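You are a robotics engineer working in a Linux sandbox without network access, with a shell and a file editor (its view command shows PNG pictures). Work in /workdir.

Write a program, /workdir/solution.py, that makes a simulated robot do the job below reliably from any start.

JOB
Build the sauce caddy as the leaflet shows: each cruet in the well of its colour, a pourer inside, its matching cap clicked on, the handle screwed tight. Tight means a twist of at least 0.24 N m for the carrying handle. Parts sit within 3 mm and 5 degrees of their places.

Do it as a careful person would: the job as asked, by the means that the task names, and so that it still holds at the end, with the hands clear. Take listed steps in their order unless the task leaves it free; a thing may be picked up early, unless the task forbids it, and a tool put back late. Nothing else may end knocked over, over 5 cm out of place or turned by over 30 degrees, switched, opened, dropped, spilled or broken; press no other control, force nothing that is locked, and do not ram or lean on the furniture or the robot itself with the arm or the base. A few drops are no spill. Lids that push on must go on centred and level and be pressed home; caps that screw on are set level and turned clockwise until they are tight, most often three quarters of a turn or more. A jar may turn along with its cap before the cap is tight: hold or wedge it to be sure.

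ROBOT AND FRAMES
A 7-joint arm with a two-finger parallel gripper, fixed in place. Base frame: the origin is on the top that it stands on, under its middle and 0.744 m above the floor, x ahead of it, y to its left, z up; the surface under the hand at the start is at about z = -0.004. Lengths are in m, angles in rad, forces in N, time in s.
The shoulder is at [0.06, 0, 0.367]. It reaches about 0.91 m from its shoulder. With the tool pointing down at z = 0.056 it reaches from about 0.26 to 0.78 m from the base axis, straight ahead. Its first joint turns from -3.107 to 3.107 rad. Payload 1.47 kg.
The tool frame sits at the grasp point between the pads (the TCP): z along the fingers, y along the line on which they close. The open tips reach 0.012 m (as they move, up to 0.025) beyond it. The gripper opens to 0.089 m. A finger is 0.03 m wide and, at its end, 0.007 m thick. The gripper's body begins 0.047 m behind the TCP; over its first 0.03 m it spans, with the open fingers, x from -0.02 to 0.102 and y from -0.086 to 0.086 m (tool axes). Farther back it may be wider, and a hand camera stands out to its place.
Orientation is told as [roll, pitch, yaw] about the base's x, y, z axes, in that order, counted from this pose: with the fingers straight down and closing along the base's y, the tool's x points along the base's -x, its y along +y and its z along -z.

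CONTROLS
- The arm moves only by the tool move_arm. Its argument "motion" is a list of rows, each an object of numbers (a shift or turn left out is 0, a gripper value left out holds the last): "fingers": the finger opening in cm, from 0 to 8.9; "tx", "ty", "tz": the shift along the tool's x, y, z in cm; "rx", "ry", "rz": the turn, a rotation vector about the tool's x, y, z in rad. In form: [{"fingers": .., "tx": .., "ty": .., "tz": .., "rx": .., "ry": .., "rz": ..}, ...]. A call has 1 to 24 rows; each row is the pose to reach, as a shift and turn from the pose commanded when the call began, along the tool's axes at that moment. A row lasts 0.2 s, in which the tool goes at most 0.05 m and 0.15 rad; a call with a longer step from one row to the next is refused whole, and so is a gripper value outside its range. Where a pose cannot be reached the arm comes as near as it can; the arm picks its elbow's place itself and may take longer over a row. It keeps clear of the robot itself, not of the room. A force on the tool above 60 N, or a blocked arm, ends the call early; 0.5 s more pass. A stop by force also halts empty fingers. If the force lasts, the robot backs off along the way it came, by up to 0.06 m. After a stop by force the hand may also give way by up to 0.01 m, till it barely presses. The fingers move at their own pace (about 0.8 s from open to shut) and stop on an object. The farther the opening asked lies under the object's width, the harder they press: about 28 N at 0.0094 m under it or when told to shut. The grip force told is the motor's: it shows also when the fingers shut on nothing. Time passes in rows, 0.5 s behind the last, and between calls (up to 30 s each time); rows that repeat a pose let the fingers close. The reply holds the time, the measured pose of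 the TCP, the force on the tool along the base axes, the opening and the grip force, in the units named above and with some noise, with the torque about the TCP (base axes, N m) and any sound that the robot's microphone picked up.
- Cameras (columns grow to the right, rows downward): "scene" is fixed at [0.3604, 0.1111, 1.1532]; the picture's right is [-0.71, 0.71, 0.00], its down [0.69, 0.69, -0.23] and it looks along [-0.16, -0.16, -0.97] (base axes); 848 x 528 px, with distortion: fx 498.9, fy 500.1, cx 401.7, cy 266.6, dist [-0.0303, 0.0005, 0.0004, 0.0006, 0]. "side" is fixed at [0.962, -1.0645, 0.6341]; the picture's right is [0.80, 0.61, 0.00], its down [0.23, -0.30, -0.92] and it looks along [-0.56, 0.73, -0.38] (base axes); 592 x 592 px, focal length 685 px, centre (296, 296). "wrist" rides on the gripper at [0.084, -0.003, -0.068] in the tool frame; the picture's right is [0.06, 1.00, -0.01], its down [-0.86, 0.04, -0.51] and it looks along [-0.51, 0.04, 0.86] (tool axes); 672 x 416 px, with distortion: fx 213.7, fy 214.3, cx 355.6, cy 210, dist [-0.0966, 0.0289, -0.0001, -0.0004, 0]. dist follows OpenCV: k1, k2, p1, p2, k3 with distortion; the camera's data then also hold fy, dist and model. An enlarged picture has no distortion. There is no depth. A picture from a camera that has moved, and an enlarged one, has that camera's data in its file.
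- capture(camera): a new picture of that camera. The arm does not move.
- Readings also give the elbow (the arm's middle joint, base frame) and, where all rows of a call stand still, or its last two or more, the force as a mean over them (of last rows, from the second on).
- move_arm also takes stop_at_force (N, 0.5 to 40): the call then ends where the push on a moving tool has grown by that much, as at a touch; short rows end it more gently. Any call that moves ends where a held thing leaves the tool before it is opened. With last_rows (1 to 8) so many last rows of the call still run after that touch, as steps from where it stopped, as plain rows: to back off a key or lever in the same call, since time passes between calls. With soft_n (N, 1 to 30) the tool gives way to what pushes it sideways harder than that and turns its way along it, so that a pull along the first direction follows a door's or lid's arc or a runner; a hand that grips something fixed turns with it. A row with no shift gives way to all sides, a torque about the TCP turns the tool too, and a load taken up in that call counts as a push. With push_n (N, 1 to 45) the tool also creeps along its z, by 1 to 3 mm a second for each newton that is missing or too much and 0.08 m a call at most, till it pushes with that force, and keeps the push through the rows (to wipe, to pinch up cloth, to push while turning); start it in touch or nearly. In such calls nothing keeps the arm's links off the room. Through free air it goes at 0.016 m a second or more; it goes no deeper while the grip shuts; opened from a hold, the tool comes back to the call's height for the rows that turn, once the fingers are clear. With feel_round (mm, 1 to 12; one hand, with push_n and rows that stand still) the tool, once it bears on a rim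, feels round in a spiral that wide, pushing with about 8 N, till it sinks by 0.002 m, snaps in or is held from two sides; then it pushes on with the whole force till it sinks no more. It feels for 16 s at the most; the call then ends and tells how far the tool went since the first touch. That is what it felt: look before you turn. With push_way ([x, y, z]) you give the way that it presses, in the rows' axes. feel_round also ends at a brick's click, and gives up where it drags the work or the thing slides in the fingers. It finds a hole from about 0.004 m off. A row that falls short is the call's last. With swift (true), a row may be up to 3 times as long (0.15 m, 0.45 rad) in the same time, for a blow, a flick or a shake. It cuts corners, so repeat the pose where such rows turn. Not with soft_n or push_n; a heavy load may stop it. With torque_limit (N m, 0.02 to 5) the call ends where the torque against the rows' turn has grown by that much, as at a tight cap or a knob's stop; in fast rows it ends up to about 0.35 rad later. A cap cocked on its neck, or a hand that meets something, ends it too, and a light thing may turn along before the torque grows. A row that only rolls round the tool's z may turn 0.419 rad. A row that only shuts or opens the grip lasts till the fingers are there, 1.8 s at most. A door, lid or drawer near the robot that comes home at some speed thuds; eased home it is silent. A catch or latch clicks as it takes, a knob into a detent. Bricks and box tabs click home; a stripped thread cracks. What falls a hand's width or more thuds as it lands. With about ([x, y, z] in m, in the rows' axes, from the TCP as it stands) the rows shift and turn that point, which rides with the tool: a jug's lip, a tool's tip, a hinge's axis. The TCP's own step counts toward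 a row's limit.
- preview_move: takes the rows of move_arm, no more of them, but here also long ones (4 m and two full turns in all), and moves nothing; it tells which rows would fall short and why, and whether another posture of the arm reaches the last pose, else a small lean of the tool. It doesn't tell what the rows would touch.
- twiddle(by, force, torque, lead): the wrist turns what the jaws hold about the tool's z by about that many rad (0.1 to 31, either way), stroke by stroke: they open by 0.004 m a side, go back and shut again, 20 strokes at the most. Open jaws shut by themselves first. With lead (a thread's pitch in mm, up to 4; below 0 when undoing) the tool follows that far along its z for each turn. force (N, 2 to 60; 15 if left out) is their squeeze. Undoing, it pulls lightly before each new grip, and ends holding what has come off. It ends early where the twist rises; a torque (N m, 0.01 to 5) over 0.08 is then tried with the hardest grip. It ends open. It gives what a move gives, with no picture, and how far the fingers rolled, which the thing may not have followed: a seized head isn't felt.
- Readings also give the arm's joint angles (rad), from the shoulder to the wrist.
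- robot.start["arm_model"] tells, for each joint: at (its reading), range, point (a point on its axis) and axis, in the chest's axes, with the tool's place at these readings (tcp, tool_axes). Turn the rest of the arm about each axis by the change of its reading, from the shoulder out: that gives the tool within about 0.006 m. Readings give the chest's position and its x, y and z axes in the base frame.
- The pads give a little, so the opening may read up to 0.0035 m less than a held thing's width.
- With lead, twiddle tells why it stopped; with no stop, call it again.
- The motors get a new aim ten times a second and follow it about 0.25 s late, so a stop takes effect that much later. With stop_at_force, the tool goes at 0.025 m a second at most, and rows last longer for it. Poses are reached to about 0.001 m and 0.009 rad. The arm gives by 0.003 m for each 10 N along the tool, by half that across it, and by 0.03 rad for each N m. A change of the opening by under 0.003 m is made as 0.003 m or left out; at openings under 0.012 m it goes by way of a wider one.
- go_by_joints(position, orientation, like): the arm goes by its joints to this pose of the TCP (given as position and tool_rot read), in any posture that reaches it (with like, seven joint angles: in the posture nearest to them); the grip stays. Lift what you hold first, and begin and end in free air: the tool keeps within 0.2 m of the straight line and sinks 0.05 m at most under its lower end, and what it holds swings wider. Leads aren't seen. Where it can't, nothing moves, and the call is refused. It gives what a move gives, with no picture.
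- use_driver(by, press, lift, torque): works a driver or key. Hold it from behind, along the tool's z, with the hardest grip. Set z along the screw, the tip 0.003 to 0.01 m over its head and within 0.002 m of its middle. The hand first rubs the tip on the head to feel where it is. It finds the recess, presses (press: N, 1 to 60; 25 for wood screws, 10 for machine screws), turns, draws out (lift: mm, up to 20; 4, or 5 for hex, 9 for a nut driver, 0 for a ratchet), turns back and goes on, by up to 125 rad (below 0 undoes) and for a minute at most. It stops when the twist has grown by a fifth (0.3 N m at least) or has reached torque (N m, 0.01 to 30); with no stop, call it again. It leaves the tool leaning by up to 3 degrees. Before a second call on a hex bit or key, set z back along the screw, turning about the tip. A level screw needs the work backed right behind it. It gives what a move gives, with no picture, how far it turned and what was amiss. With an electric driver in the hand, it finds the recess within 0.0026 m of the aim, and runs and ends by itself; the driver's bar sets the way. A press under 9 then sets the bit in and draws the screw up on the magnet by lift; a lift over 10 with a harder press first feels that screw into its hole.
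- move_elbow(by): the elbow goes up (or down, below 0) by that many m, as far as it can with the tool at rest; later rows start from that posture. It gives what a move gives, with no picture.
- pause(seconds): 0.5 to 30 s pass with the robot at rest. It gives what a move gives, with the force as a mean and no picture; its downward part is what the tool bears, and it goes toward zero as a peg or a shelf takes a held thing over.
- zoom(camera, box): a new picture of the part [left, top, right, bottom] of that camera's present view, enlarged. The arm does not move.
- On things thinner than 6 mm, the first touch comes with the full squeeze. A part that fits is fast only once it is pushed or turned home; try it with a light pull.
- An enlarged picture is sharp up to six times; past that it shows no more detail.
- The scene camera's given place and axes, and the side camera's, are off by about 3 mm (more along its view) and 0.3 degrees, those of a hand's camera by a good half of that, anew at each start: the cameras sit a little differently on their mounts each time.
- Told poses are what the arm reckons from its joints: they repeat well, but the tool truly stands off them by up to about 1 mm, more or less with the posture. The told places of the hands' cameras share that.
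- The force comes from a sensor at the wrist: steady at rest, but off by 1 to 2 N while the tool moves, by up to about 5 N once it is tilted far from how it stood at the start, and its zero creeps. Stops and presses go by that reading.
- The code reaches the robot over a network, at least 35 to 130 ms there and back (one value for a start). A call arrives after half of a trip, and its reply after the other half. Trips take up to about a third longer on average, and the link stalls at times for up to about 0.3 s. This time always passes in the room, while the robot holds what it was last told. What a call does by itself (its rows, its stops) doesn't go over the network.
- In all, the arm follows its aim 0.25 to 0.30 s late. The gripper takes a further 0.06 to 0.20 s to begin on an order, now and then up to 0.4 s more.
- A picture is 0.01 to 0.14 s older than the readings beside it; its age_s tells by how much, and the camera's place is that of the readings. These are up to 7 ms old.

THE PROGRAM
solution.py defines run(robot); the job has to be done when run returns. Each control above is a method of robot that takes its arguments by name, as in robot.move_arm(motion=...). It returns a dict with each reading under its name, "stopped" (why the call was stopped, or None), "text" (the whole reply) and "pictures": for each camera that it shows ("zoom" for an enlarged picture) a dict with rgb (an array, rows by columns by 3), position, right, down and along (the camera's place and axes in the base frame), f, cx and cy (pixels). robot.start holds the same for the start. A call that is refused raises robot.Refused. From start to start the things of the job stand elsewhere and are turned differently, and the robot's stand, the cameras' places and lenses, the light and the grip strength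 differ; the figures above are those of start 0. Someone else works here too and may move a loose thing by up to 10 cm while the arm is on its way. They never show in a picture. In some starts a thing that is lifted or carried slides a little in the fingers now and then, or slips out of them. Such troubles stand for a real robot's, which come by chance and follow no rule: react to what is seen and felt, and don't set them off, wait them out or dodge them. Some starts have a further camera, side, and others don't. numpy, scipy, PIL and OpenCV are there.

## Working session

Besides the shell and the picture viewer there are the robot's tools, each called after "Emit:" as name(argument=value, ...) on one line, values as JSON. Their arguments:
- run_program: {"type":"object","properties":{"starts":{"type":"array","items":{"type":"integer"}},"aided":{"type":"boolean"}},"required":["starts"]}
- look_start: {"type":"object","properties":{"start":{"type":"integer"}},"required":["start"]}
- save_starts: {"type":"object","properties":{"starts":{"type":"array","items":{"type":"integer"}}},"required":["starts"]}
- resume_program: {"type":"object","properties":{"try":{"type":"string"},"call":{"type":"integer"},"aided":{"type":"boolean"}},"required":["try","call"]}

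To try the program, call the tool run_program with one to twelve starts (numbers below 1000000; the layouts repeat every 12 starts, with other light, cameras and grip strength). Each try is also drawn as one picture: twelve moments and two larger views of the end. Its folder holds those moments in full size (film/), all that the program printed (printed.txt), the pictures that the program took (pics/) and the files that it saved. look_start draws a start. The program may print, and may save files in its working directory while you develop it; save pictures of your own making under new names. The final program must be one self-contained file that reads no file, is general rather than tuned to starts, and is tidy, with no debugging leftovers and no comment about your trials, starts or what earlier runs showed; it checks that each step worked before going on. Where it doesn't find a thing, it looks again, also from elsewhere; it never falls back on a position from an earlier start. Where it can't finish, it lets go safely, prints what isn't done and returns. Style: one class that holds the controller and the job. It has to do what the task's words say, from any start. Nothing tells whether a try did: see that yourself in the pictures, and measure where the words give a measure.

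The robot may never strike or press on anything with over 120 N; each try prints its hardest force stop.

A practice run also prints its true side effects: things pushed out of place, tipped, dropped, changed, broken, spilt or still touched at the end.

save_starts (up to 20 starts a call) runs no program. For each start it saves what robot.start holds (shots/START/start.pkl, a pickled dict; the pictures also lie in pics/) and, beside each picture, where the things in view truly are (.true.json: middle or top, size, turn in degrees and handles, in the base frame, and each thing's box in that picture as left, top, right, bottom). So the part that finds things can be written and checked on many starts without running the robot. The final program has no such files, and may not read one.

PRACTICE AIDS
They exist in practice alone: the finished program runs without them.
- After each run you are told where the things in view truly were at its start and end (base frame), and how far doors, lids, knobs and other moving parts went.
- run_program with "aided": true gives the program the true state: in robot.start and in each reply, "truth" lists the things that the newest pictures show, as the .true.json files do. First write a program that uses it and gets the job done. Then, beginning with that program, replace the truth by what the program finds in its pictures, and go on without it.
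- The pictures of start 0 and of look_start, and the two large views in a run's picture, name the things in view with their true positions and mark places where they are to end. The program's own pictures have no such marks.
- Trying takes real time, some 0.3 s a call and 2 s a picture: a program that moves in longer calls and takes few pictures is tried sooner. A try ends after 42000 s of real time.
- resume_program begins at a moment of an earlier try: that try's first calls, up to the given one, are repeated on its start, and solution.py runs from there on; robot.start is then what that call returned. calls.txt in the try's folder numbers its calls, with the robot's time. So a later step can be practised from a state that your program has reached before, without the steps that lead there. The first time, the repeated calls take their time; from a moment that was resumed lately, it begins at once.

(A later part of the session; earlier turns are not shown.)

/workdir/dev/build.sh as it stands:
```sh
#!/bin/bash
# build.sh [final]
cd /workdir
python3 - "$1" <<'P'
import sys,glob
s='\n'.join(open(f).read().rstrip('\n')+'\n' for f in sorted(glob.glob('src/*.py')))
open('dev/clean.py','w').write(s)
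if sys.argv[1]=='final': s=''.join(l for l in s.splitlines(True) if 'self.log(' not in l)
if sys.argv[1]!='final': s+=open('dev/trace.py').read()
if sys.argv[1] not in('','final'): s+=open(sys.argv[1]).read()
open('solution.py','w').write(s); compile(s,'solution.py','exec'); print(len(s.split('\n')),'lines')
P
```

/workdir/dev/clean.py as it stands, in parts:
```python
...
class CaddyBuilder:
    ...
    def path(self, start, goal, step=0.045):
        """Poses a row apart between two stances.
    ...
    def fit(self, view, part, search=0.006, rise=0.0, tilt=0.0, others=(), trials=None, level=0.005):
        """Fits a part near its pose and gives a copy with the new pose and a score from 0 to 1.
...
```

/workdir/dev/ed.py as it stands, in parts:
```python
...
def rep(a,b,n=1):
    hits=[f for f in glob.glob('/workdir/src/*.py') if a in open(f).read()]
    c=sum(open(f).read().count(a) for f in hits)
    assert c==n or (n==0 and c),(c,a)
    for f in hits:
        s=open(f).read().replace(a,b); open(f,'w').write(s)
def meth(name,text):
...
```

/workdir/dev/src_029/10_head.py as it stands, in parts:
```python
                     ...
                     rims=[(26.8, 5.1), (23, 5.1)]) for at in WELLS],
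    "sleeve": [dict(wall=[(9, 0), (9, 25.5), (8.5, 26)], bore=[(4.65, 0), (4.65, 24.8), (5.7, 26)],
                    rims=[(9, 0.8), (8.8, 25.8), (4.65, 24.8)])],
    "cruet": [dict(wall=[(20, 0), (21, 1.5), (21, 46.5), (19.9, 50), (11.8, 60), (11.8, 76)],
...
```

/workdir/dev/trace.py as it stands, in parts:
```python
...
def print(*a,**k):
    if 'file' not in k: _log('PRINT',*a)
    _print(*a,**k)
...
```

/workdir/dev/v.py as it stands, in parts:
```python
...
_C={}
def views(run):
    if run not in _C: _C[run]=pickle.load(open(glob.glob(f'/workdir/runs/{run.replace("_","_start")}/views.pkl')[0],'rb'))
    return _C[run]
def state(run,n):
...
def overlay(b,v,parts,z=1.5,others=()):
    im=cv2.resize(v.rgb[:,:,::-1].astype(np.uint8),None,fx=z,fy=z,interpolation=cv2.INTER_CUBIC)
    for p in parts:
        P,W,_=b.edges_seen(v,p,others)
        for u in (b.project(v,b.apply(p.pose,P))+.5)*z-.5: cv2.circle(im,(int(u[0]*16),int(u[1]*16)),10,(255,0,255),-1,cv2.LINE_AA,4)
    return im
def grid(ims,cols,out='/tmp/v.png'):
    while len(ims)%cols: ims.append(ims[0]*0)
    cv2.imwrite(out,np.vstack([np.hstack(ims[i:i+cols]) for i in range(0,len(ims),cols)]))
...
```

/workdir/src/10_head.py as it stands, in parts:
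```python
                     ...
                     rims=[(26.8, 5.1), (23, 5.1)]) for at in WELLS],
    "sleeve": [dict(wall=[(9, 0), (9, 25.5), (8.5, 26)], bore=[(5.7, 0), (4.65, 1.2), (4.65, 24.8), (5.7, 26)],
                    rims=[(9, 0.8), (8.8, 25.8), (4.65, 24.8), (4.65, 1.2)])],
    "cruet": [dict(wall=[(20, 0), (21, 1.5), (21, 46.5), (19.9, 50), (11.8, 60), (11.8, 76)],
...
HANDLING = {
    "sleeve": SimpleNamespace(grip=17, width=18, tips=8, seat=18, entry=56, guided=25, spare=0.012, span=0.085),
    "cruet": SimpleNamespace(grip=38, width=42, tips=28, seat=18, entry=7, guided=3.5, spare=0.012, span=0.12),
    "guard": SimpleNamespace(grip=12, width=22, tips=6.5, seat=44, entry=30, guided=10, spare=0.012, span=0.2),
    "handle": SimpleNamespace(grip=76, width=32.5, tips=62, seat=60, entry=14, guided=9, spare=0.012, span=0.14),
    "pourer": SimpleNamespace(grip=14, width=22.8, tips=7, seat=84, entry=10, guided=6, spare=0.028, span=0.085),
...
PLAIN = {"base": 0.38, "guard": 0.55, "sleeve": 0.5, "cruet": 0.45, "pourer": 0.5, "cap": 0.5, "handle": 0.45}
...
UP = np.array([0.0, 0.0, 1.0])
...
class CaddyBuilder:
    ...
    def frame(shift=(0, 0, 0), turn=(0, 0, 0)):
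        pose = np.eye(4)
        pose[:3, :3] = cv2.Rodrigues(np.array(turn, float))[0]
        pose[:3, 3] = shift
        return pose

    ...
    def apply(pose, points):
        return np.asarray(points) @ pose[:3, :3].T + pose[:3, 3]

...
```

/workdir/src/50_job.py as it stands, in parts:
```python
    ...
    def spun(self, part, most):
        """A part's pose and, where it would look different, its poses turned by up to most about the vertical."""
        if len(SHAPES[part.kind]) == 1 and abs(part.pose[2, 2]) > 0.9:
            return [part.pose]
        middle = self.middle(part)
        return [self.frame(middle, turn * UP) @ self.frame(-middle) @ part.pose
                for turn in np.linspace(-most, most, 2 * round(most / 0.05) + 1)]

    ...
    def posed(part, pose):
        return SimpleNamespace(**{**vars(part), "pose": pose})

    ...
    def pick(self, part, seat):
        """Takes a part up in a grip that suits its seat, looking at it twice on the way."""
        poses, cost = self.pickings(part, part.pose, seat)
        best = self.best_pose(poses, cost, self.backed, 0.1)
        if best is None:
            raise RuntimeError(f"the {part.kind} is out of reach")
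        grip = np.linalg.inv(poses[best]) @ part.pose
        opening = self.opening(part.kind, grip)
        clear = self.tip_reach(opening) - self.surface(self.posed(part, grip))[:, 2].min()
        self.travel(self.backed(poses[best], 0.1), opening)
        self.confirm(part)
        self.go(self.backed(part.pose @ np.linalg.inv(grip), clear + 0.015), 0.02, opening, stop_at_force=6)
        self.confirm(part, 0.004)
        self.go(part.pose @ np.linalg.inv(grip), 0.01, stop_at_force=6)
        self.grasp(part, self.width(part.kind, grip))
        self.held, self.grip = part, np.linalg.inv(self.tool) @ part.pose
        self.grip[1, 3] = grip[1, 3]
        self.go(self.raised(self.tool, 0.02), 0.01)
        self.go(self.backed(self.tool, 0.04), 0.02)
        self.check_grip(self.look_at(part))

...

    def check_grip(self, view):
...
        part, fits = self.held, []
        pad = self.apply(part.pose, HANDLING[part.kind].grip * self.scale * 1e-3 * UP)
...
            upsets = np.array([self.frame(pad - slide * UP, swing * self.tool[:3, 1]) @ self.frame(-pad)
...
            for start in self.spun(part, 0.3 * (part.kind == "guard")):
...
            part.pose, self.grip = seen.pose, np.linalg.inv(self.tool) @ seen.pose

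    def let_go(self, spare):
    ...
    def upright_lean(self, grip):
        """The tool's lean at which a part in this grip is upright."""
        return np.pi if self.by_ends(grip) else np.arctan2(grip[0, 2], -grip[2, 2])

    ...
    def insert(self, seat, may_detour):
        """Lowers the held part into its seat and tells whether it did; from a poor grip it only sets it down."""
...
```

View /tmp/v.png

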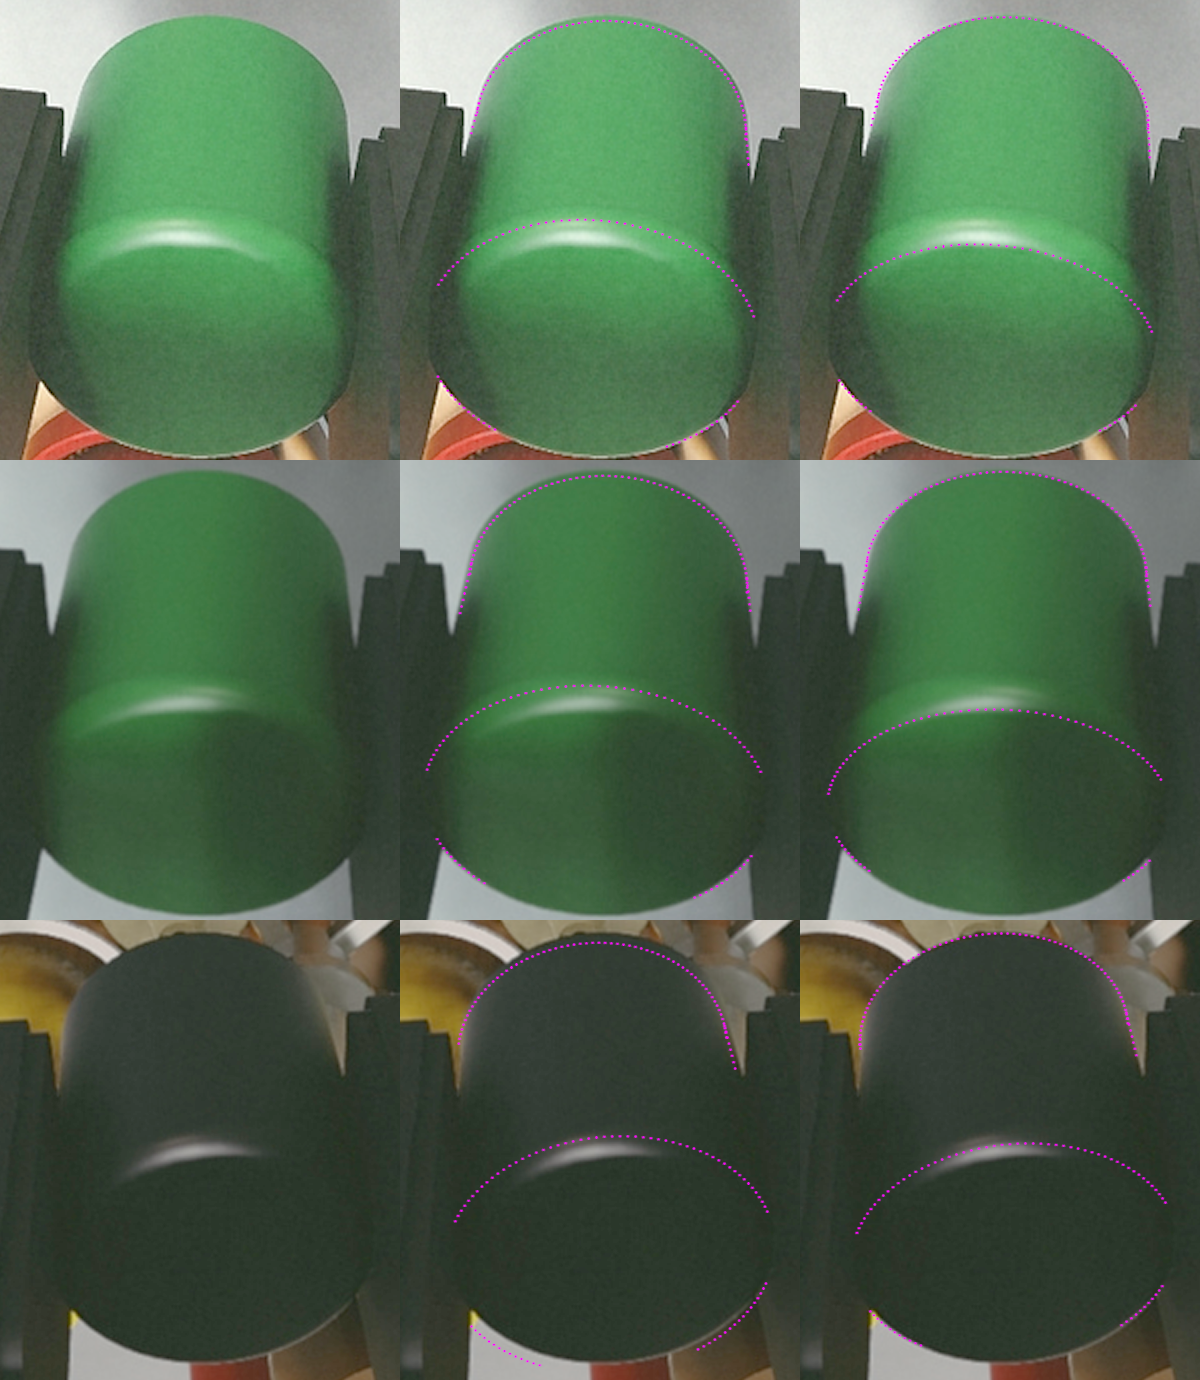

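```bash
cd /workdir && cat dev/ed.py | head -30 && cp -r src dev/src_029 && python3 - <<'E'
import sys; sys.path.insert(0,'dev')
from ed import *
meth('check_grip','''    def check_grip(self, view):
        """Measures how the part sits between the fingers, where it may have slid or, less likely, swung."""
        part, fits = self.held, []
        pad = self.apply(part.pose, HANDLING[part.kind].grip * self.scale * 1e-3 * UP)
        steady = 0.03 if part.kind in ("handle", "guard", "cruet") else 0.002
        for swings, tilt, handicap in (([0], steady, 0), (np.arange(-0.3, 0.31, 0.03), 0.03, 0.15)):
            upsets = np.array([self.frame(pad - slide * UP, swing * self.tool[:3, 1]) @ self.frame(-pad)
                               for swing in swings for slide in np.arange(-0.002, 0.016, 0.0007)])
            for start in self.spun(part, 0.3 * (part.kind == "guard")):
                for trials in (start[None], upsets @ start):
                    seen = self.fit(view, self.posed(part, start), 0.002, 0.002, tilt, trials=trials, level=0.0005)
                    fits.append((seen.score - handicap, seen))
        seen = max(fits, key=lambda entry: entry[0])[1]
        if seen.score > PLAIN[part.kind] - 0.05:
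            part.pose, self.grip = seen.pose, np.linalg.inv(self.tool) @ seen.pose
''')
rep('rims=[(9, 0.8), (8.8, 25.8), (4.65, 24.8)])]','rims=[(9, 0.8), (8.8, 25.8), (4.65, 24.8), (4.65, 1.2)])]',1)
rep('bore=[(4.65, 0), (4.65, 24.8), (5.7, 26)]','bore=[(5.7, 0), (4.65, 1.2), (4.65, 24.8), (5.7, 26)]',1)
E
dev/build.sh
cat > dev/t_grip.py <<'E'
import sys; sys.path.insert(0,'dev')
from v import *
import v as V
for run in sys.argv[1:]:
    Vs=views(run); grip=None; last=None
    for n,d in enumerate(Vs):
        h=[p for p in d['parts'] if p[3]]
        if not h: grip=None; continue
        old=[f for f in d['fits'] if f[0]==h[0][0]]
        if not old: continue
        b,v=state(run,n); part=b.held
        first=grip is None
        if first: g0=b.grip.copy()
        else: b.grip=grip; part.pose=b.tool@grip
        sc=[]; f0=b.fit
        def ff(*a,**k):
            r=f0(*a,**k); sc.append(r.score); return r
        b.fit=ff
        b.check_grip(v); grip=b.grip
        og=np.linalg.inv(b.tool)@max(old,key=lambda f:f[3])[2]
        s=lambda g:'%5.1f %5.1f %5.1f r%5.2f'%(*((g-g0)[:3,3]*1e3),b.upright_lean(g)-b.upright_lean(g0))
        k=len(sc)//2
        print(run,n,'%-7s'%part.kind,'1st' if first else '2nd','%.2f %.2f'%(max(sc[:k]),max(sc[k:])),'new',s(grip),' old',s(og),flush=True)
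    V._C.clear()
E
(python3 dev/t_grip.py 029_31401 029_7208 029_31404 029_31406 025_170 025_174 026_181 > /tmp/g1.txt &  python3 dev/t_grip.py 024_161 025_173 026_182 027_7211 024_172 026_188 > /tmp/g2.txt; wait); cat /tmp/g1.txt /tmp/g2.txt | grep -E "sleeve|handle"; cat /tmp/g1.txt /tmp/g2.txt | grep -E "cap +2nd"
```

```text
import glob
def rep(a,b,n=1):
    hits=[f for f in glob.glob('/workdir/src/*.py') if a in open(f).read()]
    c=sum(open(f).read().count(a) for f in hits)
    assert c==n or (n==0 and c),(c,a)
    for f in hits:
        s=open(f).read().replace(a,b); open(f,'w').write(s)
def meth(name,text):
    import re
    for f in glob.glob('/workdir/src/*.py'):
        s=open(f).read()
        m=re.search(r'(    @staticmethod\n)?    def %s\(.*?(?=\n    @staticmethod|\n    def |\n    # ---|\n\ndef |\Z)'%name,s,re.S)
        if m:
            open(f,'w').write(s[:m.start()]+(text.strip('\n')+'\n' if text else '')+s[m.end()+(0 if text else 1):]); return
    raise KeyError(name)
1702 lines
029_31401 24 sleeve  1st 0.88 0.88 new   0.6  -0.3  -0.7 r-0.00  old   0.5  -0.3  -0.1 r-0.02
029_31401 26 sleeve  2nd 0.85 0.73 new  -3.2   0.4   5.7 r-0.00  old  -5.2   0.2   0.9 r 0.19
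029_7208 24 sleeve  1st 0.90 0.91 new   0.1   0.4  -0.2 r-0.00  old   0.4   0.3  -0.2 r-0.02
029_7208 26 sleeve  2nd 0.82 0.89 new   0.3  -0.1  -0.1 r-0.00  old   0.6  -0.2  -0.1 r-0.03
029_7208 73 handle  1st 0.52 0.52 new   0.1   0.7  -0.2 r 0.01  old   0.1   0.6  -0.2 r 0.01
029_7208 75 handle  2nd 0.34 0.52 new   5.7  -0.4   9.3 r-0.15  old   5.9  -0.5   9.2 r-0.15
029_31404 24 sleeve  1st 0.91 0.92 new   0.2  -0.3  -0.1 r-0.00  old   0.5  -0.3  -0.2 r-0.02
029_31404 26 sleeve  2nd 0.82 0.85 new   0.4  -0.0  -0.1 r-0.00  old   0.7  -0.0  -0.1 r-0.02
029_31404 73 handle  1st 0.61 0.61 new   0.3   0.0   0.5 r 0.00  old   0.3   0.0   0.5 r 0.00
029_31404 75 handle  2nd 0.74 0.74 new   0.1   0.3   0.5 r-0.00  old   0.2   0.3   0.4 r-0.00
029_31406 24 sleeve  1st 0.82 0.87 new  -0.1  -0.4  -0.1 r-0.00  old   0.1  -0.3   0.1 r-0.03
029_31406 26 sleeve  2nd 0.82 0.86 new  -0.1  -0.8  -0.0 r-0.00  old   0.1  -0.7   0.3 r-0.03
029_31406 73 handle  1st 0.63 0.63 new   0.0   0.1  -0.5 r 0.01  old   0.0   0.1  -0.5 r 0.01
029_31406 75 handle  2nd 0.73 0.73 new   1.5  -0.2  -0.7 r-0.00  old   1.5  -0.2  -0.6 r-0.00
025_170 28 sleeve  1st 0.66 0.69 new  -0.1   0.0  -0.8 r-0.00  old   0.2  -0.0  -0.6 r-0.03
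025_170 30 sleeve  2nd 0.76 0.79 new  -0.0  -0.1   0.1 r-0.00  old   0.1  -0.2   0.3 r-0.03
025_170 77 handle  1st 0.61 0.61 new   0.1   0.1  -0.2 r 0.01  old   0.1   0.1  -0.2 r 0.01
025_170 79 handle  2nd 0.69 0.69 new   2.2  -0.4  -0.0 r-0.01  old   2.2  -0.4  -0.0 r-0.01
025_174 24 sleeve  1st 0.84 0.90 new  -0.3  -0.6  -0.3 r-0.00  old  -0.1  -0.6   0.0 r-0.03
025_174 26 sleeve  2nd 0.72 0.75 new  -0.2  -0.4   0.4 r-0.00  old  -0.1  -0.3   0.8 r-0.03
025_174 73 handle  1st 0.71 0.71 new  -0.0  -0.6   0.0 r-0.01  old  -0.0  -0.6   0.0 r-0.01
025_174 84 handle  1st 0.66 0.66 new  -0.0   0.0  -0.5 r 0.01  old  -0.0  -0.0  -0.5 r 0.01
025_174 86 handle  2nd 0.76 0.76 new   1.4  -0.5  -0.1 r-0.00  old   1.4  -0.5  -0.1 r-0.00
026_181 24 sleeve  1st 0.71 0.77 new  -0.1   0.0  -0.1 r-0.00  old   0.1   0.2   0.0 r-0.02
026_181 26 sleeve  2nd 0.75 0.81 new  -0.2   0.6   0.2 r-0.00  old   0.1   0.9   0.4 r-0.03
026_181 93 handle  1st 0.64 0.64 new   0.2   0.9   0.4 r-0.01  old   0.2   0.9   0.4 r-0.01
026_181 94 handle  2nd 0.67 0.67 new   1.1   0.8   0.1 r-0.01  old   1.1   0.8   0.1 r-0.01
026_181 105 handle  1st 0.66 0.66 new   0.3   0.1   0.4 r 0.00  old   0.3   0.1   0.4 r 0.00
026_181 107 handle  2nd 0.71 0.71 new  -0.1   0.1   0.6 r-0.01  old  -0.1   0.1   0.6 r-0.01
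024_161 24 sleeve  1st 0.74 0.77 new  -0.0   0.4  -0.2 r-0.00  old   0.2   0.4  -0.1 r-0.02
024_161 26 sleeve  2nd 0.77 0.82 new  -0.2  -0.1  -1.3 r-0.00  old  -0.0  -0.2  -1.0 r-0.03
024_161 73 handle  1st 0.69 0.69 new   0.1   0.3   0.0 r-0.00  old   0.1   0.3   0.0 r-0.00
024_161 74 handle  2nd 0.65 0.65 new  -0.1   0.5  -0.2 r-0.01  old  -0.1   0.5  -0.2 r-0.00
024_161 81 handle  1st 0.61 0.61 new   0.1  -0.7   0.1 r 0.00  old   0.1  -0.7   0.0 r 0.00
024_161 83 handle  2nd 0.60 0.70 new   1.4  -0.9   1.7 r-0.03  old   4.3  -1.1   7.7 r-0.11
025_173 28 sleeve  1st 0.69 0.69 new  -0.1  -0.2  -0.5 r 0.00  old   0.2  -0.0  -0.4 r-0.03
025_173 30 sleeve  2nd 0.69 0.72 new   0.0   0.4  -0.4 r 0.00  old   0.1   0.5  -0.1 r-0.03
025_173 77 handle  1st 0.63 0.63 new   0.5  -0.3  -1.0 r-0.00  old   0.5  -0.3  -1.0 r-0.00
025_173 78 handle  2nd 0.62 0.62 new   0.9  -0.9  -1.1 r-0.01  old   0.9  -0.9  -1.0 r-0.01
025_173 85 handle  1st 0.73 0.73 new   0.2  -0.2   0.3 r 0.00  old   0.2  -0.2   0.2 r 0.00
025_173 87 handle  2nd 0.70 0.70 new   0.2  -0.8  -0.4 r-0.00  old   2.7  -1.1   4.2 r-0.06
026_182 24 sleeve  1st 0.83 0.89 new  -0.2  -0.0   0.3 r-0.00  old   0.1   0.1   0.5 r-0.03
026_182 26 sleeve  2nd 0.76 0.80 new  -0.3  -0.5   0.1 r-0.00  old  -0.2  -0.4   0.4 r-0.03
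026_182 73 handle  1st 0.71 0.71 new   0.1   0.2   0.0 r-0.00  old   0.1   0.2   0.0 r-0.00
026_182 75 handle  2nd 0.74 0.74 new   0.0  -0.2   0.3 r-0.01  old   0.2  -0.2   0.2 r-0.01
027_7211 28 sleeve  1st 0.75 0.77 new   0.5  -0.0   0.2 r-0.00  old   0.8  -0.1   0.3 r-0.03
027_7211 30 sleeve  2nd 0.73 0.77 new   0.8  -0.1   0.0 r-0.00  old   1.0  -0.2   0.3 r-0.03
027_7211 105 handle  1st 0.60 0.61 new   0.1   0.2  -1.0 r 0.00  old   0.1   0.2  -1.0 r 0.00
027_7211 106 handle  2nd 0.71 0.71 new   0.1   0.8  -1.1 r 0.00  old   0.1   0.8  -1.1 r 0.00
027_7211 113 handle  1st 0.61 0.61 new  -0.1  -1.1  -0.7 r 0.00  old  -0.1  -1.1  -0.7 r 0.00
027_7211 115 handle  2nd 0.74 0.74 new   2.8  -1.6  -0.6 r-0.01  old   2.8  -1.6  -0.6 r-0.01
024_172 24 sleeve  1st 0.78 0.77 new  -0.0   0.1  -0.1 r 0.00  old  -0.1   0.3  -0.1 r 0.01
024_172 26 sleeve  2nd 0.74 0.79 new  -0.2   0.5  -0.0 r-0.00  old   0.1   0.6   0.0 r-0.02
024_172 73 handle  1st 0.69 0.69 new   0.2  -0.4   0.5 r 0.00  old   0.2  -0.3   0.5 r 0.00
024_172 75 handle  2nd 0.67 0.67 new  -0.1  -0.9   0.3 r 0.00  old  -0.2  -0.9   0.4 r 0.00
026_188 34 sleeve  1st 0.75 0.74 new   0.3   0.5   0.1 r-0.00  old   0.4   0.5   0.0 r-0.01
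026_188 36 sleeve  2nd 0.79 0.78 new   0.4   0.8  -0.2 r-0.00  old   0.5   0.7  -0.2 r-0.01
026_188 93 handle  1st 0.51 0.52 new  -0.0  -0.7  -0.4 r 0.01  old  -0.1  -0.7  -0.5 r 0.02
026_188 95 handle  2nd 0.70 0.70 new   1.4  -1.2  -0.8 r-0.00  old   0.2  -1.2  -0.2 r 0.00
029_7208 136 cap     2nd 0.70 0.72 new  -0.2   0.5  -0.2 r 0.00  old  -0.1   0.4  -0.8 r 0.02
029_7208 143 cap     2nd 0.62 0.61 new  -0.4   0.4  -0.7 r 0.00  old  -0.3   0.4  -0.8 r 0.00
029_7208 150 cap     2nd 0.68 0.71 new   0.0   0.1  -0.5 r 0.00  old  -0.3   0.0  -0.6 r 0.02
029_7208 157 cap     2nd 0.58 0.64 new   0.2  -0.0   0.1 r-0.00  old   0.8  -0.1   0.1 r-0.06
029_31404 127 cap     2nd 0.54 0.62 new   0.5   0.3   1.6 r 0.00  old   1.4   0.9   0.7 r-0.04
029_31404 134 cap     2nd 0.79 0.80 new  -0.1  -0.0   0.1 r 0.00  old  -0.2   0.1   0.1 r 0.00
029_31404 141 cap     2nd 0.84 0.83 new   0.3   0.2   0.8 r 0.00  old   0.7   0.2   0.2 r 0.00
029_31404 148 cap     2nd 0.60 0.61 new   0.0  -0.3   0.1 r 0.00  old   0.0  -0.3   0.1 r-0.00
029_31404 155 cap     2nd 0.59 0.66 new  -0.7  -0.1  -0.1 r 0.00  old  -0.8  -0.1  -0.4 r 0.03
029_31406 126 cap     2nd 0.62 0.74 new   0.5  -0.3  -0.4 r 0.00  old   0.3  -0.3  -0.7 r 0.03
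029_31406 133 cap     2nd 0.65 0.68 new   0.0  -0.6  -0.9 r 0.00  old   0.7  -0.7  -1.0 r-0.06
029_31406 140 cap     2nd 0.76 0.77 new   0.6  -0.3  -1.1 r 0.00  old   0.5  -0.4  -1.3 r 0.02
029_31406 147 cap     2nd 0.59 0.59 new   0.5  -0.3  -0.3 r-0.00  old   0.7  -0.3   0.1 r-0.05
029_31406 154 cap     2nd 0.65 0.66 new  -0.6  -0.4   0.2 r 0.00  old  -0.5  -0.4   0.1 r-0.00
025_170 130 cap     2nd 0.69 0.72 new  -0.2  -0.3   0.1 r 0.00  old  -0.3  -0.4  -0.2 r 0.02
025_170 137 cap     2nd 0.60 0.61 new  -0.4   0.2  -0.1 r 0.00  old  -0.4   0.2  -0.3 r 0.02
025_170 144 cap     2nd 0.62 0.66 new   0.3  -0.2  -0.5 r-0.00  old   1.4  -0.2  -0.8 r-0.09
025_170 151 cap     2nd 0.54 0.54 new   0.5   0.1   0.1 r-0.00  old   0.4  -0.0   0.3 r-0.01
025_170 158 cap     2nd 0.61 0.64 new   0.1  -0.1   9.0 r-0.00  old   0.8  -0.2   9.6 r-0.09
025_174 138 cap     2nd 0.61 0.69 new   0.5  -0.4   0.4 r 0.00  old   0.4  -0.5   0.0 r 0.02
025_174 145 cap     2nd 0.65 0.68 new   0.2  -0.1  -0.1 r 0.00  old   0.4  -0.1  -0.0 r-0.02
025_174 152 cap     2nd 0.67 0.73 new  -0.2  -0.3   1.0 r 0.00  old   0.5  -0.3   1.0 r-0.09
025_174 159 cap     2nd 0.64 0.73 new   0.3  -0.3  -0.4 r-0.00  old   0.8  -0.2   0.3 r-0.09
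025_174 166 cap     2nd 0.61 0.58 new  -0.9  -0.6  -3.2 r 0.00  old  -2.0  -0.6  -2.9 r 0.10
026_181 158 cap     2nd 0.59 0.64 new  -0.6  -0.1   0.3 r 0.00  old  -0.2  -0.0  -1.1 r 0.03
026_181 165 cap     2nd 0.62 0.64 new  -0.3   0.9   0.2 r-0.00  old  -0.1   0.9   0.4 r-0.03
026_181 172 cap     2nd 0.74 0.76 new  -0.4   0.0  -0.0 r 0.00  old  -0.6  -0.2  -0.4 r 0.02
026_181 179 cap     2nd 0.33 0.49 new  -1.9  -0.3  -2.2 r 0.08  old  -2.6  -0.3  -1.5 r 0.11
026_181 186 cap     2nd 0.58 0.61 new  -0.5   0.4   1.1 r 0.00  old  -0.3   0.4   0.3 r 0.03
024_161 135 cap     2nd 0.55 0.60 new   0.6   0.2  -0.9 r-0.00  old   1.1   0.2  -0.5 r-0.07
024_161 142 cap     2nd 0.67 0.71 new   0.0   0.0  -0.5 r 0.00  old  -0.1  -0.0  -0.8 r 0.02
024_161 149 cap     2nd 0.63 0.63 new  -0.0   0.5   0.2 r-0.00  old  -0.2   0.5   0.4 r 0.00
024_161 156 cap     2nd 0.68 0.70 new   0.2  -0.0  -0.5 r-0.00  old   0.5  -0.1  -0.2 r-0.05
024_161 163 cap     2nd 0.64 0.68 new  -0.8   0.1   1.4 r 0.00  old  -0.4   0.1  -0.0 r 0.04
025_173 139 cap     2nd 0.55 0.60 new   0.3   0.7  -1.1 r-0.00  old   1.3   0.9  -1.5 r-0.07
025_173 146 cap     2nd 0.61 0.61 new   0.1  -0.1   0.0 r 0.00  old   0.1  -0.1  -0.1 r 0.02
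025_173 153 cap     2nd 0.64 0.68 new  -0.6   0.1   0.5 r 0.00  old  -0.6   0.1   0.2 r 0.02
025_173 160 cap     2nd 0.68 0.69 new  -0.3  -0.9  -0.7 r-0.00  old   0.2  -1.0  -0.1 r-0.08
025_173 167 cap     2nd 0.64 0.68 new  -0.7  -0.0   0.7 r 0.00  old  -0.7   0.0   0.1 r 0.03
026_182 126 cap     2nd 0.60 0.64 new   0.6  -0.3  -0.7 r 0.00  old   0.6  -0.3  -1.0 r 0.03
026_182 133 cap     2nd 0.73 0.75 new  -0.2   0.1   0.7 r 0.00  old  -0.3   0.1   0.6 r 0.01
026_182 140 cap     2nd 0.83 0.85 new   0.7   0.1  -0.3 r 0.00  old   0.5   0.0  -0.4 r 0.02
026_182 147 cap     2nd 0.56 0.57 new   0.7  -0.1  -3.7 r-0.00  old   0.6  -0.1  -3.2 r-0.02
026_182 154 cap     2nd 0.64 0.67 new  -0.5   0.1   0.6 r 0.00  old  -0.6  -0.0   0.2 r 0.02
027_7211 169 cap     2nd 0.54 0.55 new  -0.1  -0.0  -0.3 r 0.00  old  -0.2  -0.0  -0.5 r 0.03
027_7211 176 cap     2nd 0.63 0.63 new  -0.2  -0.0   0.5 r 0.00  old   0.2  -0.0   0.8 r-0.06
027_7211 183 cap     2nd 0.71 0.78 new  -0.2  -0.5  -0.8 r 0.00  old  -0.4  -0.5  -1.2 r 0.03
027_7211 190 cap     2nd 0.53 0.52 new   0.3   0.2  -0.7 r-0.00  old  -0.8  -0.0   0.1 r 0.04
027_7211 197 cap     2nd 0.62 0.64 new  -0.8   0.0   0.0 r 0.00  old  -0.9   0.1  -0.2 r 0.03
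024_172 128 cap     2nd 0.56 0.64 new  -0.0   0.0  -0.6 r 0.00  old  -0.1   0.1  -1.0 r 0.02
024_172 135 cap     2nd 0.62 0.61 new  -0.5  -0.0  -0.3 r 0.00  old   0.6   0.0  -0.5 r-0.09
024_172 142 cap     2nd 0.64 0.73 new  -0.2   0.8   0.3 r 0.00  old  -0.0   0.7  -0.6 r 0.03
024_172 149 cap     2nd 0.61 0.62 new   0.2   0.1  -0.0 r 0.00  old   0.1   0.1  -0.1 r 0.01
024_172 156 cap     2nd 0.69 0.78 new  -0.8   0.1   0.6 r 0.00  old  -0.8   0.1   0.1 r 0.03
026_188 157 cap     2nd 0.62 0.67 new  -0.1   0.8  -0.4 r 0.00  old   0.0   1.0  -1.0 r 0.02
026_188 164 cap     2nd 0.66 0.70 new   0.3   0.5  -0.9 r 0.00  old   0.2   0.5  -1.1 r 0.03
026_188 171 cap     2nd 0.62 0.67 new  -0.4   0.3  -0.0 r 0.00  old  -0.6   0.3  -0.2 r 0.02
026_188 178 cap     2nd 0.62 0.64 new  -0.5   0.4  -0.2 r-0.00  old   0.3   0.6  -0.6 r-0.05
026_188 185 cap     2nd 0.62 0.67 new  -0.5   0.7   1.5 r 0.00  old  -0.5   0.7   1.0 r 0.03
```

```bash
cd /workdir && cat > /tmp/t6.py <<'E'
import sys; sys.path.insert(0,'dev')
from v import *
ims=[]
for run,n in (('029_7208',75),('025_174',166),('026_181',179),('026_182',147),('029_31401',26),('027_7211',115)):
    b,v=state(run,n); part=b.held; res=[]
    for x in np.arange(-.012,.0121,.003):
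        T=np.array([b.tool@b.frame((x+dx,0,z))@b.grip for dx in (-.001,0,.001) for z in np.arange(-.014,.016,.0007)])
        f=b.fit(v,part,.002,.002,.01,trials=T,level=.0005); res.append(f)
    res.sort(key=lambda f:-f.score)
    print(run,n,part.kind,'axis',b.grip[[0,2],2].round(2),[('%.2f'%f.score,((np.linalg.inv(b.tool)@f.pose-b.grip)[:3,3]*1e3).round(1).tolist()) for f in res[:3]])
    ims.append(overlay(b,v,[res[0]],.7))
grid(ims,3)
E
python3 /tmp/t6.py
```

```text
029_7208 75 handle axis [ 0.93 -0.38] [('0.46', [2.9, -0.3, -6.3]), ('0.37', [5.4, -0.0, -8.5]), ('0.36', [6.9, 0.2, -9.5])]
025_174 166 cap axis [ 0.01 -1.  ] [('0.64', [-0.9, -0.6, -2.9]), ('0.59', [0.1, -0.6, -4.3]), ('0.51', [1.5, -0.5, -6.6])]
026_181 179 cap axis [-0.01 -1.  ] [('0.48', [-3.1, -0.7, 0.9]), ('0.47', [0.8, -0.4, -5.1]), ('0.44', [1.7, -0.3, -6.5])]
026_182 147 cap axis [-0.04 -1.  ] [('0.62', [0.2, 0.1, -3.7]), ('0.56', [1.4, 0.3, -5.7]), ('0.56', [-0.9, 0.1, -2.0])]
029_31401 26 sleeve axis [ 0.55 -0.84] [('0.88', [-1.2, 0.7, 3.8]), ('0.88', [-2.3, 0.8, 4.8]), ('0.87', [-3.4, 0.8, 5.9])]
027_7211 115 handle axis [ 0.93 -0.38] [('0.75', [2.8, -0.5, 0.3]), ('0.75', [2.3, -0.5, 0.7]), ('0.72', [3.2, -0.5, -0.2])]
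```

View /tmp/v.png

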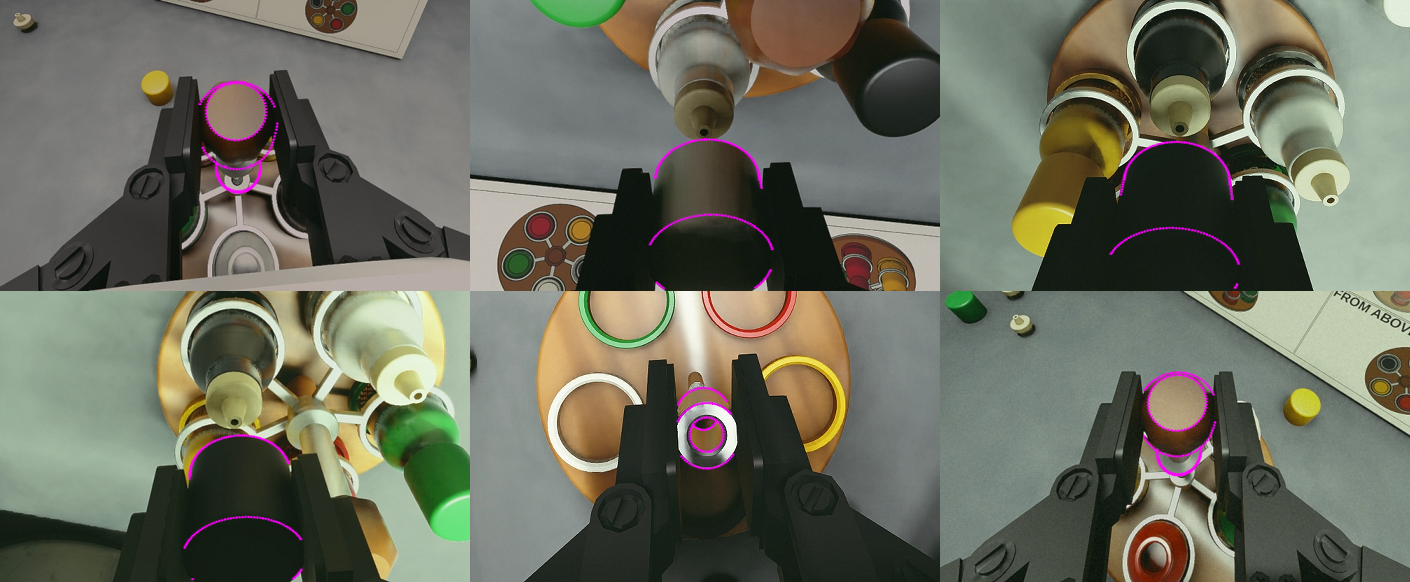

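```bash
cd /workdir && awk '/install handle/{f=1} f' runs/029_start7208/log.txt | grep -v go_by | cut -c1-190 | sed -n 8,48p; for r in 025_start174:166 026_start181:179; do grep -B8 -A8 "fit view${r#*:} cap" runs/${r%:*}/log.txt | grep -v go_by | cut -c1-170; done; cat > /tmp/t7.py <<'E'
import sys; sys.path.insert(0,'dev')
from v import *
ims=[]
for run,n in (('029_7208',73),('029_7208',75)):
    b,v=state(run,n); part=b.held
    f=max(v.fits,key=lambda f:f[3])
    for P in (None,part.pose,f[2]):
        ims.append(overlay(b,v,[] if P is None else [SimpleNamespace(kind='handle',pose=P)],2.5)[230:730,660:1030])
grid(ims,3)
E
python3 /tmp/t7.py
```

```text
 381.5 #239   confirm view71 handle 0.72 shown 1.00 d [0.4, 0.4, -0.0] yaw 0.007
 381.5 #240   . m4 {'stop_at_force': 6} P[-0.021, -0.451, 0.057, 2.125, -0.347] g49.2 F [-0.2, 0.7, 0.7] Mz -0.01 q -1.8 0.5 0.0 2.3 1.1 0.3 1.1 ;  
 384.8 #241   confirm view72 handle 0.68 shown 1.00 d [0.2, -0.3, -0.2] yaw 0.001
 384.8 #242   . m4 {'stop_at_force': 6} P[-0.012, -0.459, 0.021, 2.147, -0.347] g49.2 F [-0.2, 0.7, 0.9] Mz -0.01 q -1.8 0.6 0.1 2.2 1.2 0.3 1.0 ;  
 387.1 #243   . m1  P[-0.012, -0.459, 0.021, 2.146, -0.347] g32.0 F [-0.3, 0.6, 1.0] Mz 0.00 q -1.8 0.6 0.1 2.2 1.2 0.3 1.0 ;  
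 388.3 #244   . m3  P[-0.011, -0.459, 0.04, 2.148, -0.346] g32.0 F [-0.3, 0.7, 0.3] Mz -0.01 q -1.8 0.6 0.1 2.3 1.1 0.3 1.1 ;  
 389.5 #245   . m3  P[-0.022, -0.45, 0.078, 2.123, -0.344] g32.0 F [-0.3, 0.6, 0.4] Mz 0.00 q -1.8 0.4 -0.0 2.3 1.0 0.4 1.2 ;  
 390.7 #246   fit view73 handle  0.52 shown 0.91 d [0.3, 0.6, 0.2] rot [-0.001, -0.006, 0.006]
 390.7 #246   fit view73 handle  0.52 shown 0.91 d [0.3, 0.6, 0.1] rot [-0.001, -0.006, 0.006]
 390.7 #246  > insert P[0.0, 0.0, 0.056, 0.0, 3.142] True
 390.7 #247   POSE P[0.248, -0.314, 0.129, -1.388, 1.181] cost 4.9705 4.9705
 390.7 #248   . m5  P[-0.022, -0.449, 0.201, 2.124, -0.344] g32.0 F [-0.3, 0.6, 0.3] Mz -0.01 q -1.6 0.1 -0.2 2.4 0.6 0.6 1.5 ;  
 392.7 #249   . m20  P[0.05, -0.415, 0.2, 1.181, 0.007] g32.0 F [0.0, 0.2, 0.4] Mz 0.01 q -1.4 0.0 -0.2 2.4 -0.0 0.7 1.2 ;  
 397.3 #250   . m15  P[0.119, -0.378, 0.2, 0.288, 0.0] g32.0 F [0.0, 0.3, 0.4] Mz 0.01 q -1.3 -0.1 -0.1 2.5 -0.0 0.7 0.3 ;  
 400.9 #251   . m14  P[0.182, -0.347, 0.201, -0.539, -0.002] g32.0 F [0.1, 0.3, 0.5] Mz 0.01 q -1.1 -0.1 -0.1 2.6 -0.0 0.7 -0.5 ;  
 404.3 #252   . m24  P[0.247, -0.313, 0.201, -1.391, 0.686] g32.0 F [0.0, 0.2, 0.1] Mz 0.00 q -0.9 -0.0 -0.4 2.5 0.9 1.0 -2.4 ;  
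 409.7 #253   . m7  P[0.248, -0.314, 0.201, -1.389, 1.181] g32.0 F [0.0, 0.5, -0.1] Mz -0.05 q -1.2 0.3 -0.4 2.4 1.1 1.5 -2.8 ;  
 412.9 #255   . m1  P[0.247, -0.314, 0.185, -1.39, 1.18] g32.0 F [-0.2, 0.2, 0.0] Mz -0.02 q -1.6 0.3 -0.0 2.4 1.1 1.4 -2.8 ;  
 413.7 #256   confirm view74 base 0.56 shown 0.20 d [-0.2, 0.9, -0.2] yaw -0.000
 413.7 #257   fit view75 handle  0.31 shown 0.92 d [-0.2, 0.1, -0.5] rot [-0.002, -0.001, 0.0]
 413.7 #257   fit view75 handle  0.56 shown 0.91 d [9.8, 4.9, 1.7] rot [0.064, -0.143, -0.001]
 413.7 #258   . m3  P[0.25, -0.313, 0.177, -1.383, 1.03] g32.0 F [0.0, 0.4, 0.0] Mz -0.02 q -1.5 0.3 -0.0 2.4 1.1 1.2 -2.7 ;  
 415.4 #259   . m2 {'stop_at_force': 6} P[0.25, -0.313, 0.147, -1.384, 1.019] g32.0 F [0.0, 0.4, 0.0] Mz -0.03 q -1.5 0.3 -0.0 2.4 1.1 1.2 -2.8 ;  
 417.3 #260   . m9 {'stop_at_force': 5} P[0.25, -0.313, 0.144, -1.384, 1.019] g31.5 F [-0.2, 0.5, 0.4] Mz -0.04 q -1.5 0.4 -0.0 2.4 1.1 1.2 -2.8 ; STOP stopped in row 3: the force
 418.5 #260   SHORT handle [0.332, -0.3115, 14.7037]
 418.5 #261   . m8 {'stop_at_force': 8} P[0.25, -0.313, 0.144, -1.385, 1.025] g31.5 F [-0.1, 0.3, 0.6] Mz -0.01 q -1.5 0.4 -0.0 2.4 1.1 1.2 -2.8 ; STOP stopped in row 3: the force
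 419.7 #261   SHORT handle [0.032, -0.3115, 14.6037]
 419.7 #262   . m3 {'push_n': 10, 'feel_round': 4, 'push_way': [-0.8547141894740934, -0.0036336625327532124, 0.519086168962574]} P[0.251, -0.312, 0.133, -1.366, 1.04] g31.3 F [0.3, 0.0, 1.1]
 425.8 #262   FELT handle [1.732, 0.7885, 3.7037]
 425.8 #262  < insert True
 425.8 #263  . m1  P[0.251, -0.312, 0.133, -1.364, 1.042] g42.8 F [-0.1, 0.7, 0.5] Mz -0.07 q -1.5 0.4 -0.0 2.4 1.1 1.2 -2.8 ;  
 427.0 #264  . m2  P[0.219, -0.324, 0.153, -1.458, 1.04] g42.8 F [0.1, 0.4, 0.2] Mz -0.03 q -1.5 0.4 -0.1 2.4 1.0 1.3 -2.8 ;  
 428.0 #265  . m3  P[0.219, -0.323, 0.214, -1.458, 1.04] g42.8 F [0.2, 0.5, 0.5] Mz -0.03 q -1.5 0.2 -0.1 2.4 1.0 1.3 -2.6 ;  
 429.2 #266  confirm view76 base 0.60 shown 0.57 d [0.9, -0.6, 0.2] yaw 0.006
 429.2 #267  fit view77 handle  0.53 shown 1.00 d [1.0, 0.4, -0.4] rot [0.002, -0.006, 0.0]
 429.2 #267  fit view77 handle  0.62 shown 1.00 d [0.6, 0.2, 3.3] rot [-0.001, -0.004, -0.0]
 429.2 #267  fit view77 handle  0.70 shown 1.00 d [0.1, 0.0, 6.4] rot [0.001, -0.012, 0.0]
 429.2 #267  SEATED handle 0.7015 [0.1466, 0.0379, 6.3816] 0.0126
 429.2 #267  > screw_tight handle/None@[261.9, -308.9, 46.4]
 429.2 #268   . m1  P[0.219, -0.324, 0.214, -1.46, 1.04] g42.8 F [0.0, 0.3, 0.2] Mz -0.02 q -1.5 0.2 -0.1 2.4 1.0 1.3 -2.6 ;  
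 430.5 #269   . m15  P[0.262, -0.309, 0.183, -1.998, -0.002] g50.8 F [0.5, 0.1, 0.9] Mz 0.01 q -1.2 -0.1 0.2 2.6 0.0 0.6 -2.0 ;  
1013.4 #676   . m1  P[0.453, -0.02, 0.091, -2.549, 0.002] g32.4 F [-0.7, 0.3, -0.5] Mz 0.02 q -0.4 0.3 0.3 2.5 -0.2 0.4 -2.4 ;  
1014.7 #677   . m13  P[0.389, -0.164, 0.173, -2.192, 0.002] g32.4 F [-1.1, 0.0, -0.5] Mz 0.01 q -0.6 -0.1 0.2 2.6 0.0 0.6 -2.2 ;  
1017.9 #678   . m24  P[0.389, -0.162, 0.174, -0.473, 0.002] g32.4 F [-0.8, 0.4, -0.3] Mz 0.02 q -0.7 -0.1 0.2 2.6 0.0 0.6 -0.5 ;  
1023.3 #679   . m1  P[0.389, -0.163, 0.172, -0.4, 0.002] g32.4 F [-1.2, 0.6, -0.9] Mz 0.02 q -0.7 -0.1 0.2 2.6 0.0 0.6 -0.4 ;  
1024.1 #680   . m24  P[0.39, -0.164, 0.173, 1.313, -0.005] g32.4 F [-0.7, 0.4, -0.6] Mz 0.02 q -0.7 -0.0 0.2 2.6 0.0 0.6 1.3 ;  
1029.5 #681   . m2  P[0.389, -0.162, 0.173, 1.469, 0.004] g32.4 F [-0.8, 0.2, -0.6] Mz 0.02 q -0.7 -0.1 0.2 2.6 0.0 0.6 1.5 ;  
1030.5 #682   . m16  P[0.362, -0.266, 0.173, 2.246, 0.012] g32.4 F [-0.8, 0.8, -0.8] Mz 0.02 q -0.8 0.1 0.1 2.5 -0.0 0.6 2.3 ;  
1034.4 #683   confirm view165 base 0.49 shown 0.95 d [0.2, -0.1, 0.1] yaw -0.002
1034.4 #684   fit view166 cap  0.20 shown 0.69 d [1.1, -0.4, 0.2] rot [-0.028, -0.034, -0.0]
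1034.4 #684   fit view166 cap  0.50 shown 0.64 d [1.7, -0.4, 3.0] rot [-0.013, -0.093, 0.002]
1034.4 #684   fit view166 pourer  0.82 shown 0.89 d [-1.0, -1.0, -0.0] rot [0.0, 0.0, 0.0]
1034.4 #685   . m2  P[0.364, -0.266, 0.163, 2.252, 0.106] g32.4 F [-1.0, 0.6, -0.7] Mz 0.04 q -0.8 0.1 0.1 2.4 -0.1 0.7 2.4 ;  
1036.2 #686   . m1 {'stop_at_force': 6} P[0.363, -0.267, 0.149, 2.255, 0.098] g32.4 F [-0.7, 0.7, -0.6] Mz 0.04 q -0.9 0.2 0.2 2.4 -0.2 0.6 2.4 ;  
1037.4 #687   . m14 {'stop_at_force': 5} P[0.364, -0.266, 0.114, 2.25, 0.103] g32.4 F [0.1, 0.9, 0.6] Mz 0.04 q -0.9 0.3 0.2 2.4 -0.2 0.5 2.5 ; STOP stopped in row 14: th
1040.9 #687   SHORT cap [0.8574, 0.2897, -2.7432]
1040.9 #687  < insert True
1040.9 #688  . m1  P[0.365, -0.266, 0.114, 2.25, 0.103] g32.4 F [-0.6, 1.8, 4.2] Mz 0.03 q -0.9 0.3 0.2 2.4 -0.2 0.5 2.5 ;  
1041.7 #689  . m1  P[0.365, -0.266, 0.114, 2.25, 0.101] g32.4 F [-0.7, 2.4, 8.5] Mz 0.03 q -0.9 0.3 0.2 2.4 -0.2 0.5 2.5 ;  
1149.4 #737  > insert P[0.019, 0.06, 0.093, -0.973, 3.142] True
1149.4 #738   POSE P[0.34, 0.15, 0.125, -1.348, -0.011] cost 1.2432 1.2432
1149.4 #739   . m5  P[0.32, -0.099, 0.223, 0.008, -0.002] g34.0 F [-0.4, -0.4, -0.5] Mz -0.01 q -0.5 -0.5 0.1 2.8 0.1 0.8 -0.0 ;  
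1152.0 #740   . m10  P[0.35, -0.023, 0.224, -0.424, 0.004] g34.0 F [-0.6, -0.8, -0.2] Mz 0.00 q -0.2 -0.5 0.1 2.8 0.1 0.8 -0.5 ;  
1154.8 #741   . m10  P[0.344, 0.06, 0.222, -0.855, -0.007] g34.0 F [-0.4, -0.8, -0.8] Mz 0.00 q 0.1 -0.5 0.1 2.8 0.1 0.8 -0.9 ;  
1157.4 #742   . m11  P[0.34, 0.151, 0.223, -1.343, -0.007] g34.0 F [-0.6, -0.7, -0.7] Mz 0.00 q 0.4 -0.4 0.2 2.7 0.1 0.8 -1.4 ;  
1160.3 #743   . m2  P[0.34, 0.15, 0.182, -1.353, -0.012] g34.0 F [-0.3, -0.6, -0.3] Mz -0.01 q 0.3 -0.2 0.2 2.8 0.0 0.6 -1.4 ;  
1161.4 #744   confirm view178 base 0.60 shown 0.69 d [0.1, -0.1, -0.2] yaw -0.002
1161.4 #745   fit view179 cap  0.34 shown 0.60 d [-0.4, -0.9, 0.3] rot [-0.032, 0.01, -0.0]
1161.4 #745   fit view179 cap  0.44 shown 0.55 d [0.1, -2.8, 1.5] rot [-0.116, -0.022, 0.0]
1161.4 #745   fit view179 pourer  0.89 shown 0.89 d [-0.0, 0.8, 0.0] rot [0.0, 0.0, 0.0]
1161.4 #746   . m1  P[0.34, 0.151, 0.173, -1.351, -0.012] g34.0 F [-0.2, -0.4, -0.7] Mz 0.00 q 0.3 -0.2 0.2 2.8 0.0 0.6 -1.4 ;  
1163.2 #747   . m1 {'stop_at_force': 6} P[0.34, 0.151, 0.158, -1.351, -0.007] g34.0 F [-0.5, -0.7, -0.7] Mz -0.01 q 0.3 -0.2 0.2 2.8 0.0 0.5 -1.4 ;  
1164.4 #748   . m14 {'stop_at_force': 5} P[0.34, 0.151, 0.124, -1.35, -0.012] g34.0 F [-0.6, -0.7, 1.2] Mz 0.00 q 0.3 -0.0 0.2 2.8 -0.0 0.4 -1.3 ; STOP stopped in row 14:
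1167.8 #748   SHORT cap [0.3909, 0.3276, -1.4342]
1167.8 #748  < insert True
1167.8 #749  . m1  P[0.341, 0.151, 0.124, -1.351, -0.01] g34.0 F [-1.3, 0.1, 4.4] Mz -0.01 q 0.3 -0.0 0.2 2.8 -0.0 0.4 -1.3 ;  
1168.7 #750  . m1  P[0.341, 0.152, 0.124, -1.348, -0.014] g34.0 F [-2.2, -2.6, 10.0] Mz 0.00 q 0.3 -0.0 0.2 2.8 -0.0 0.4 -1.3 ;  
```

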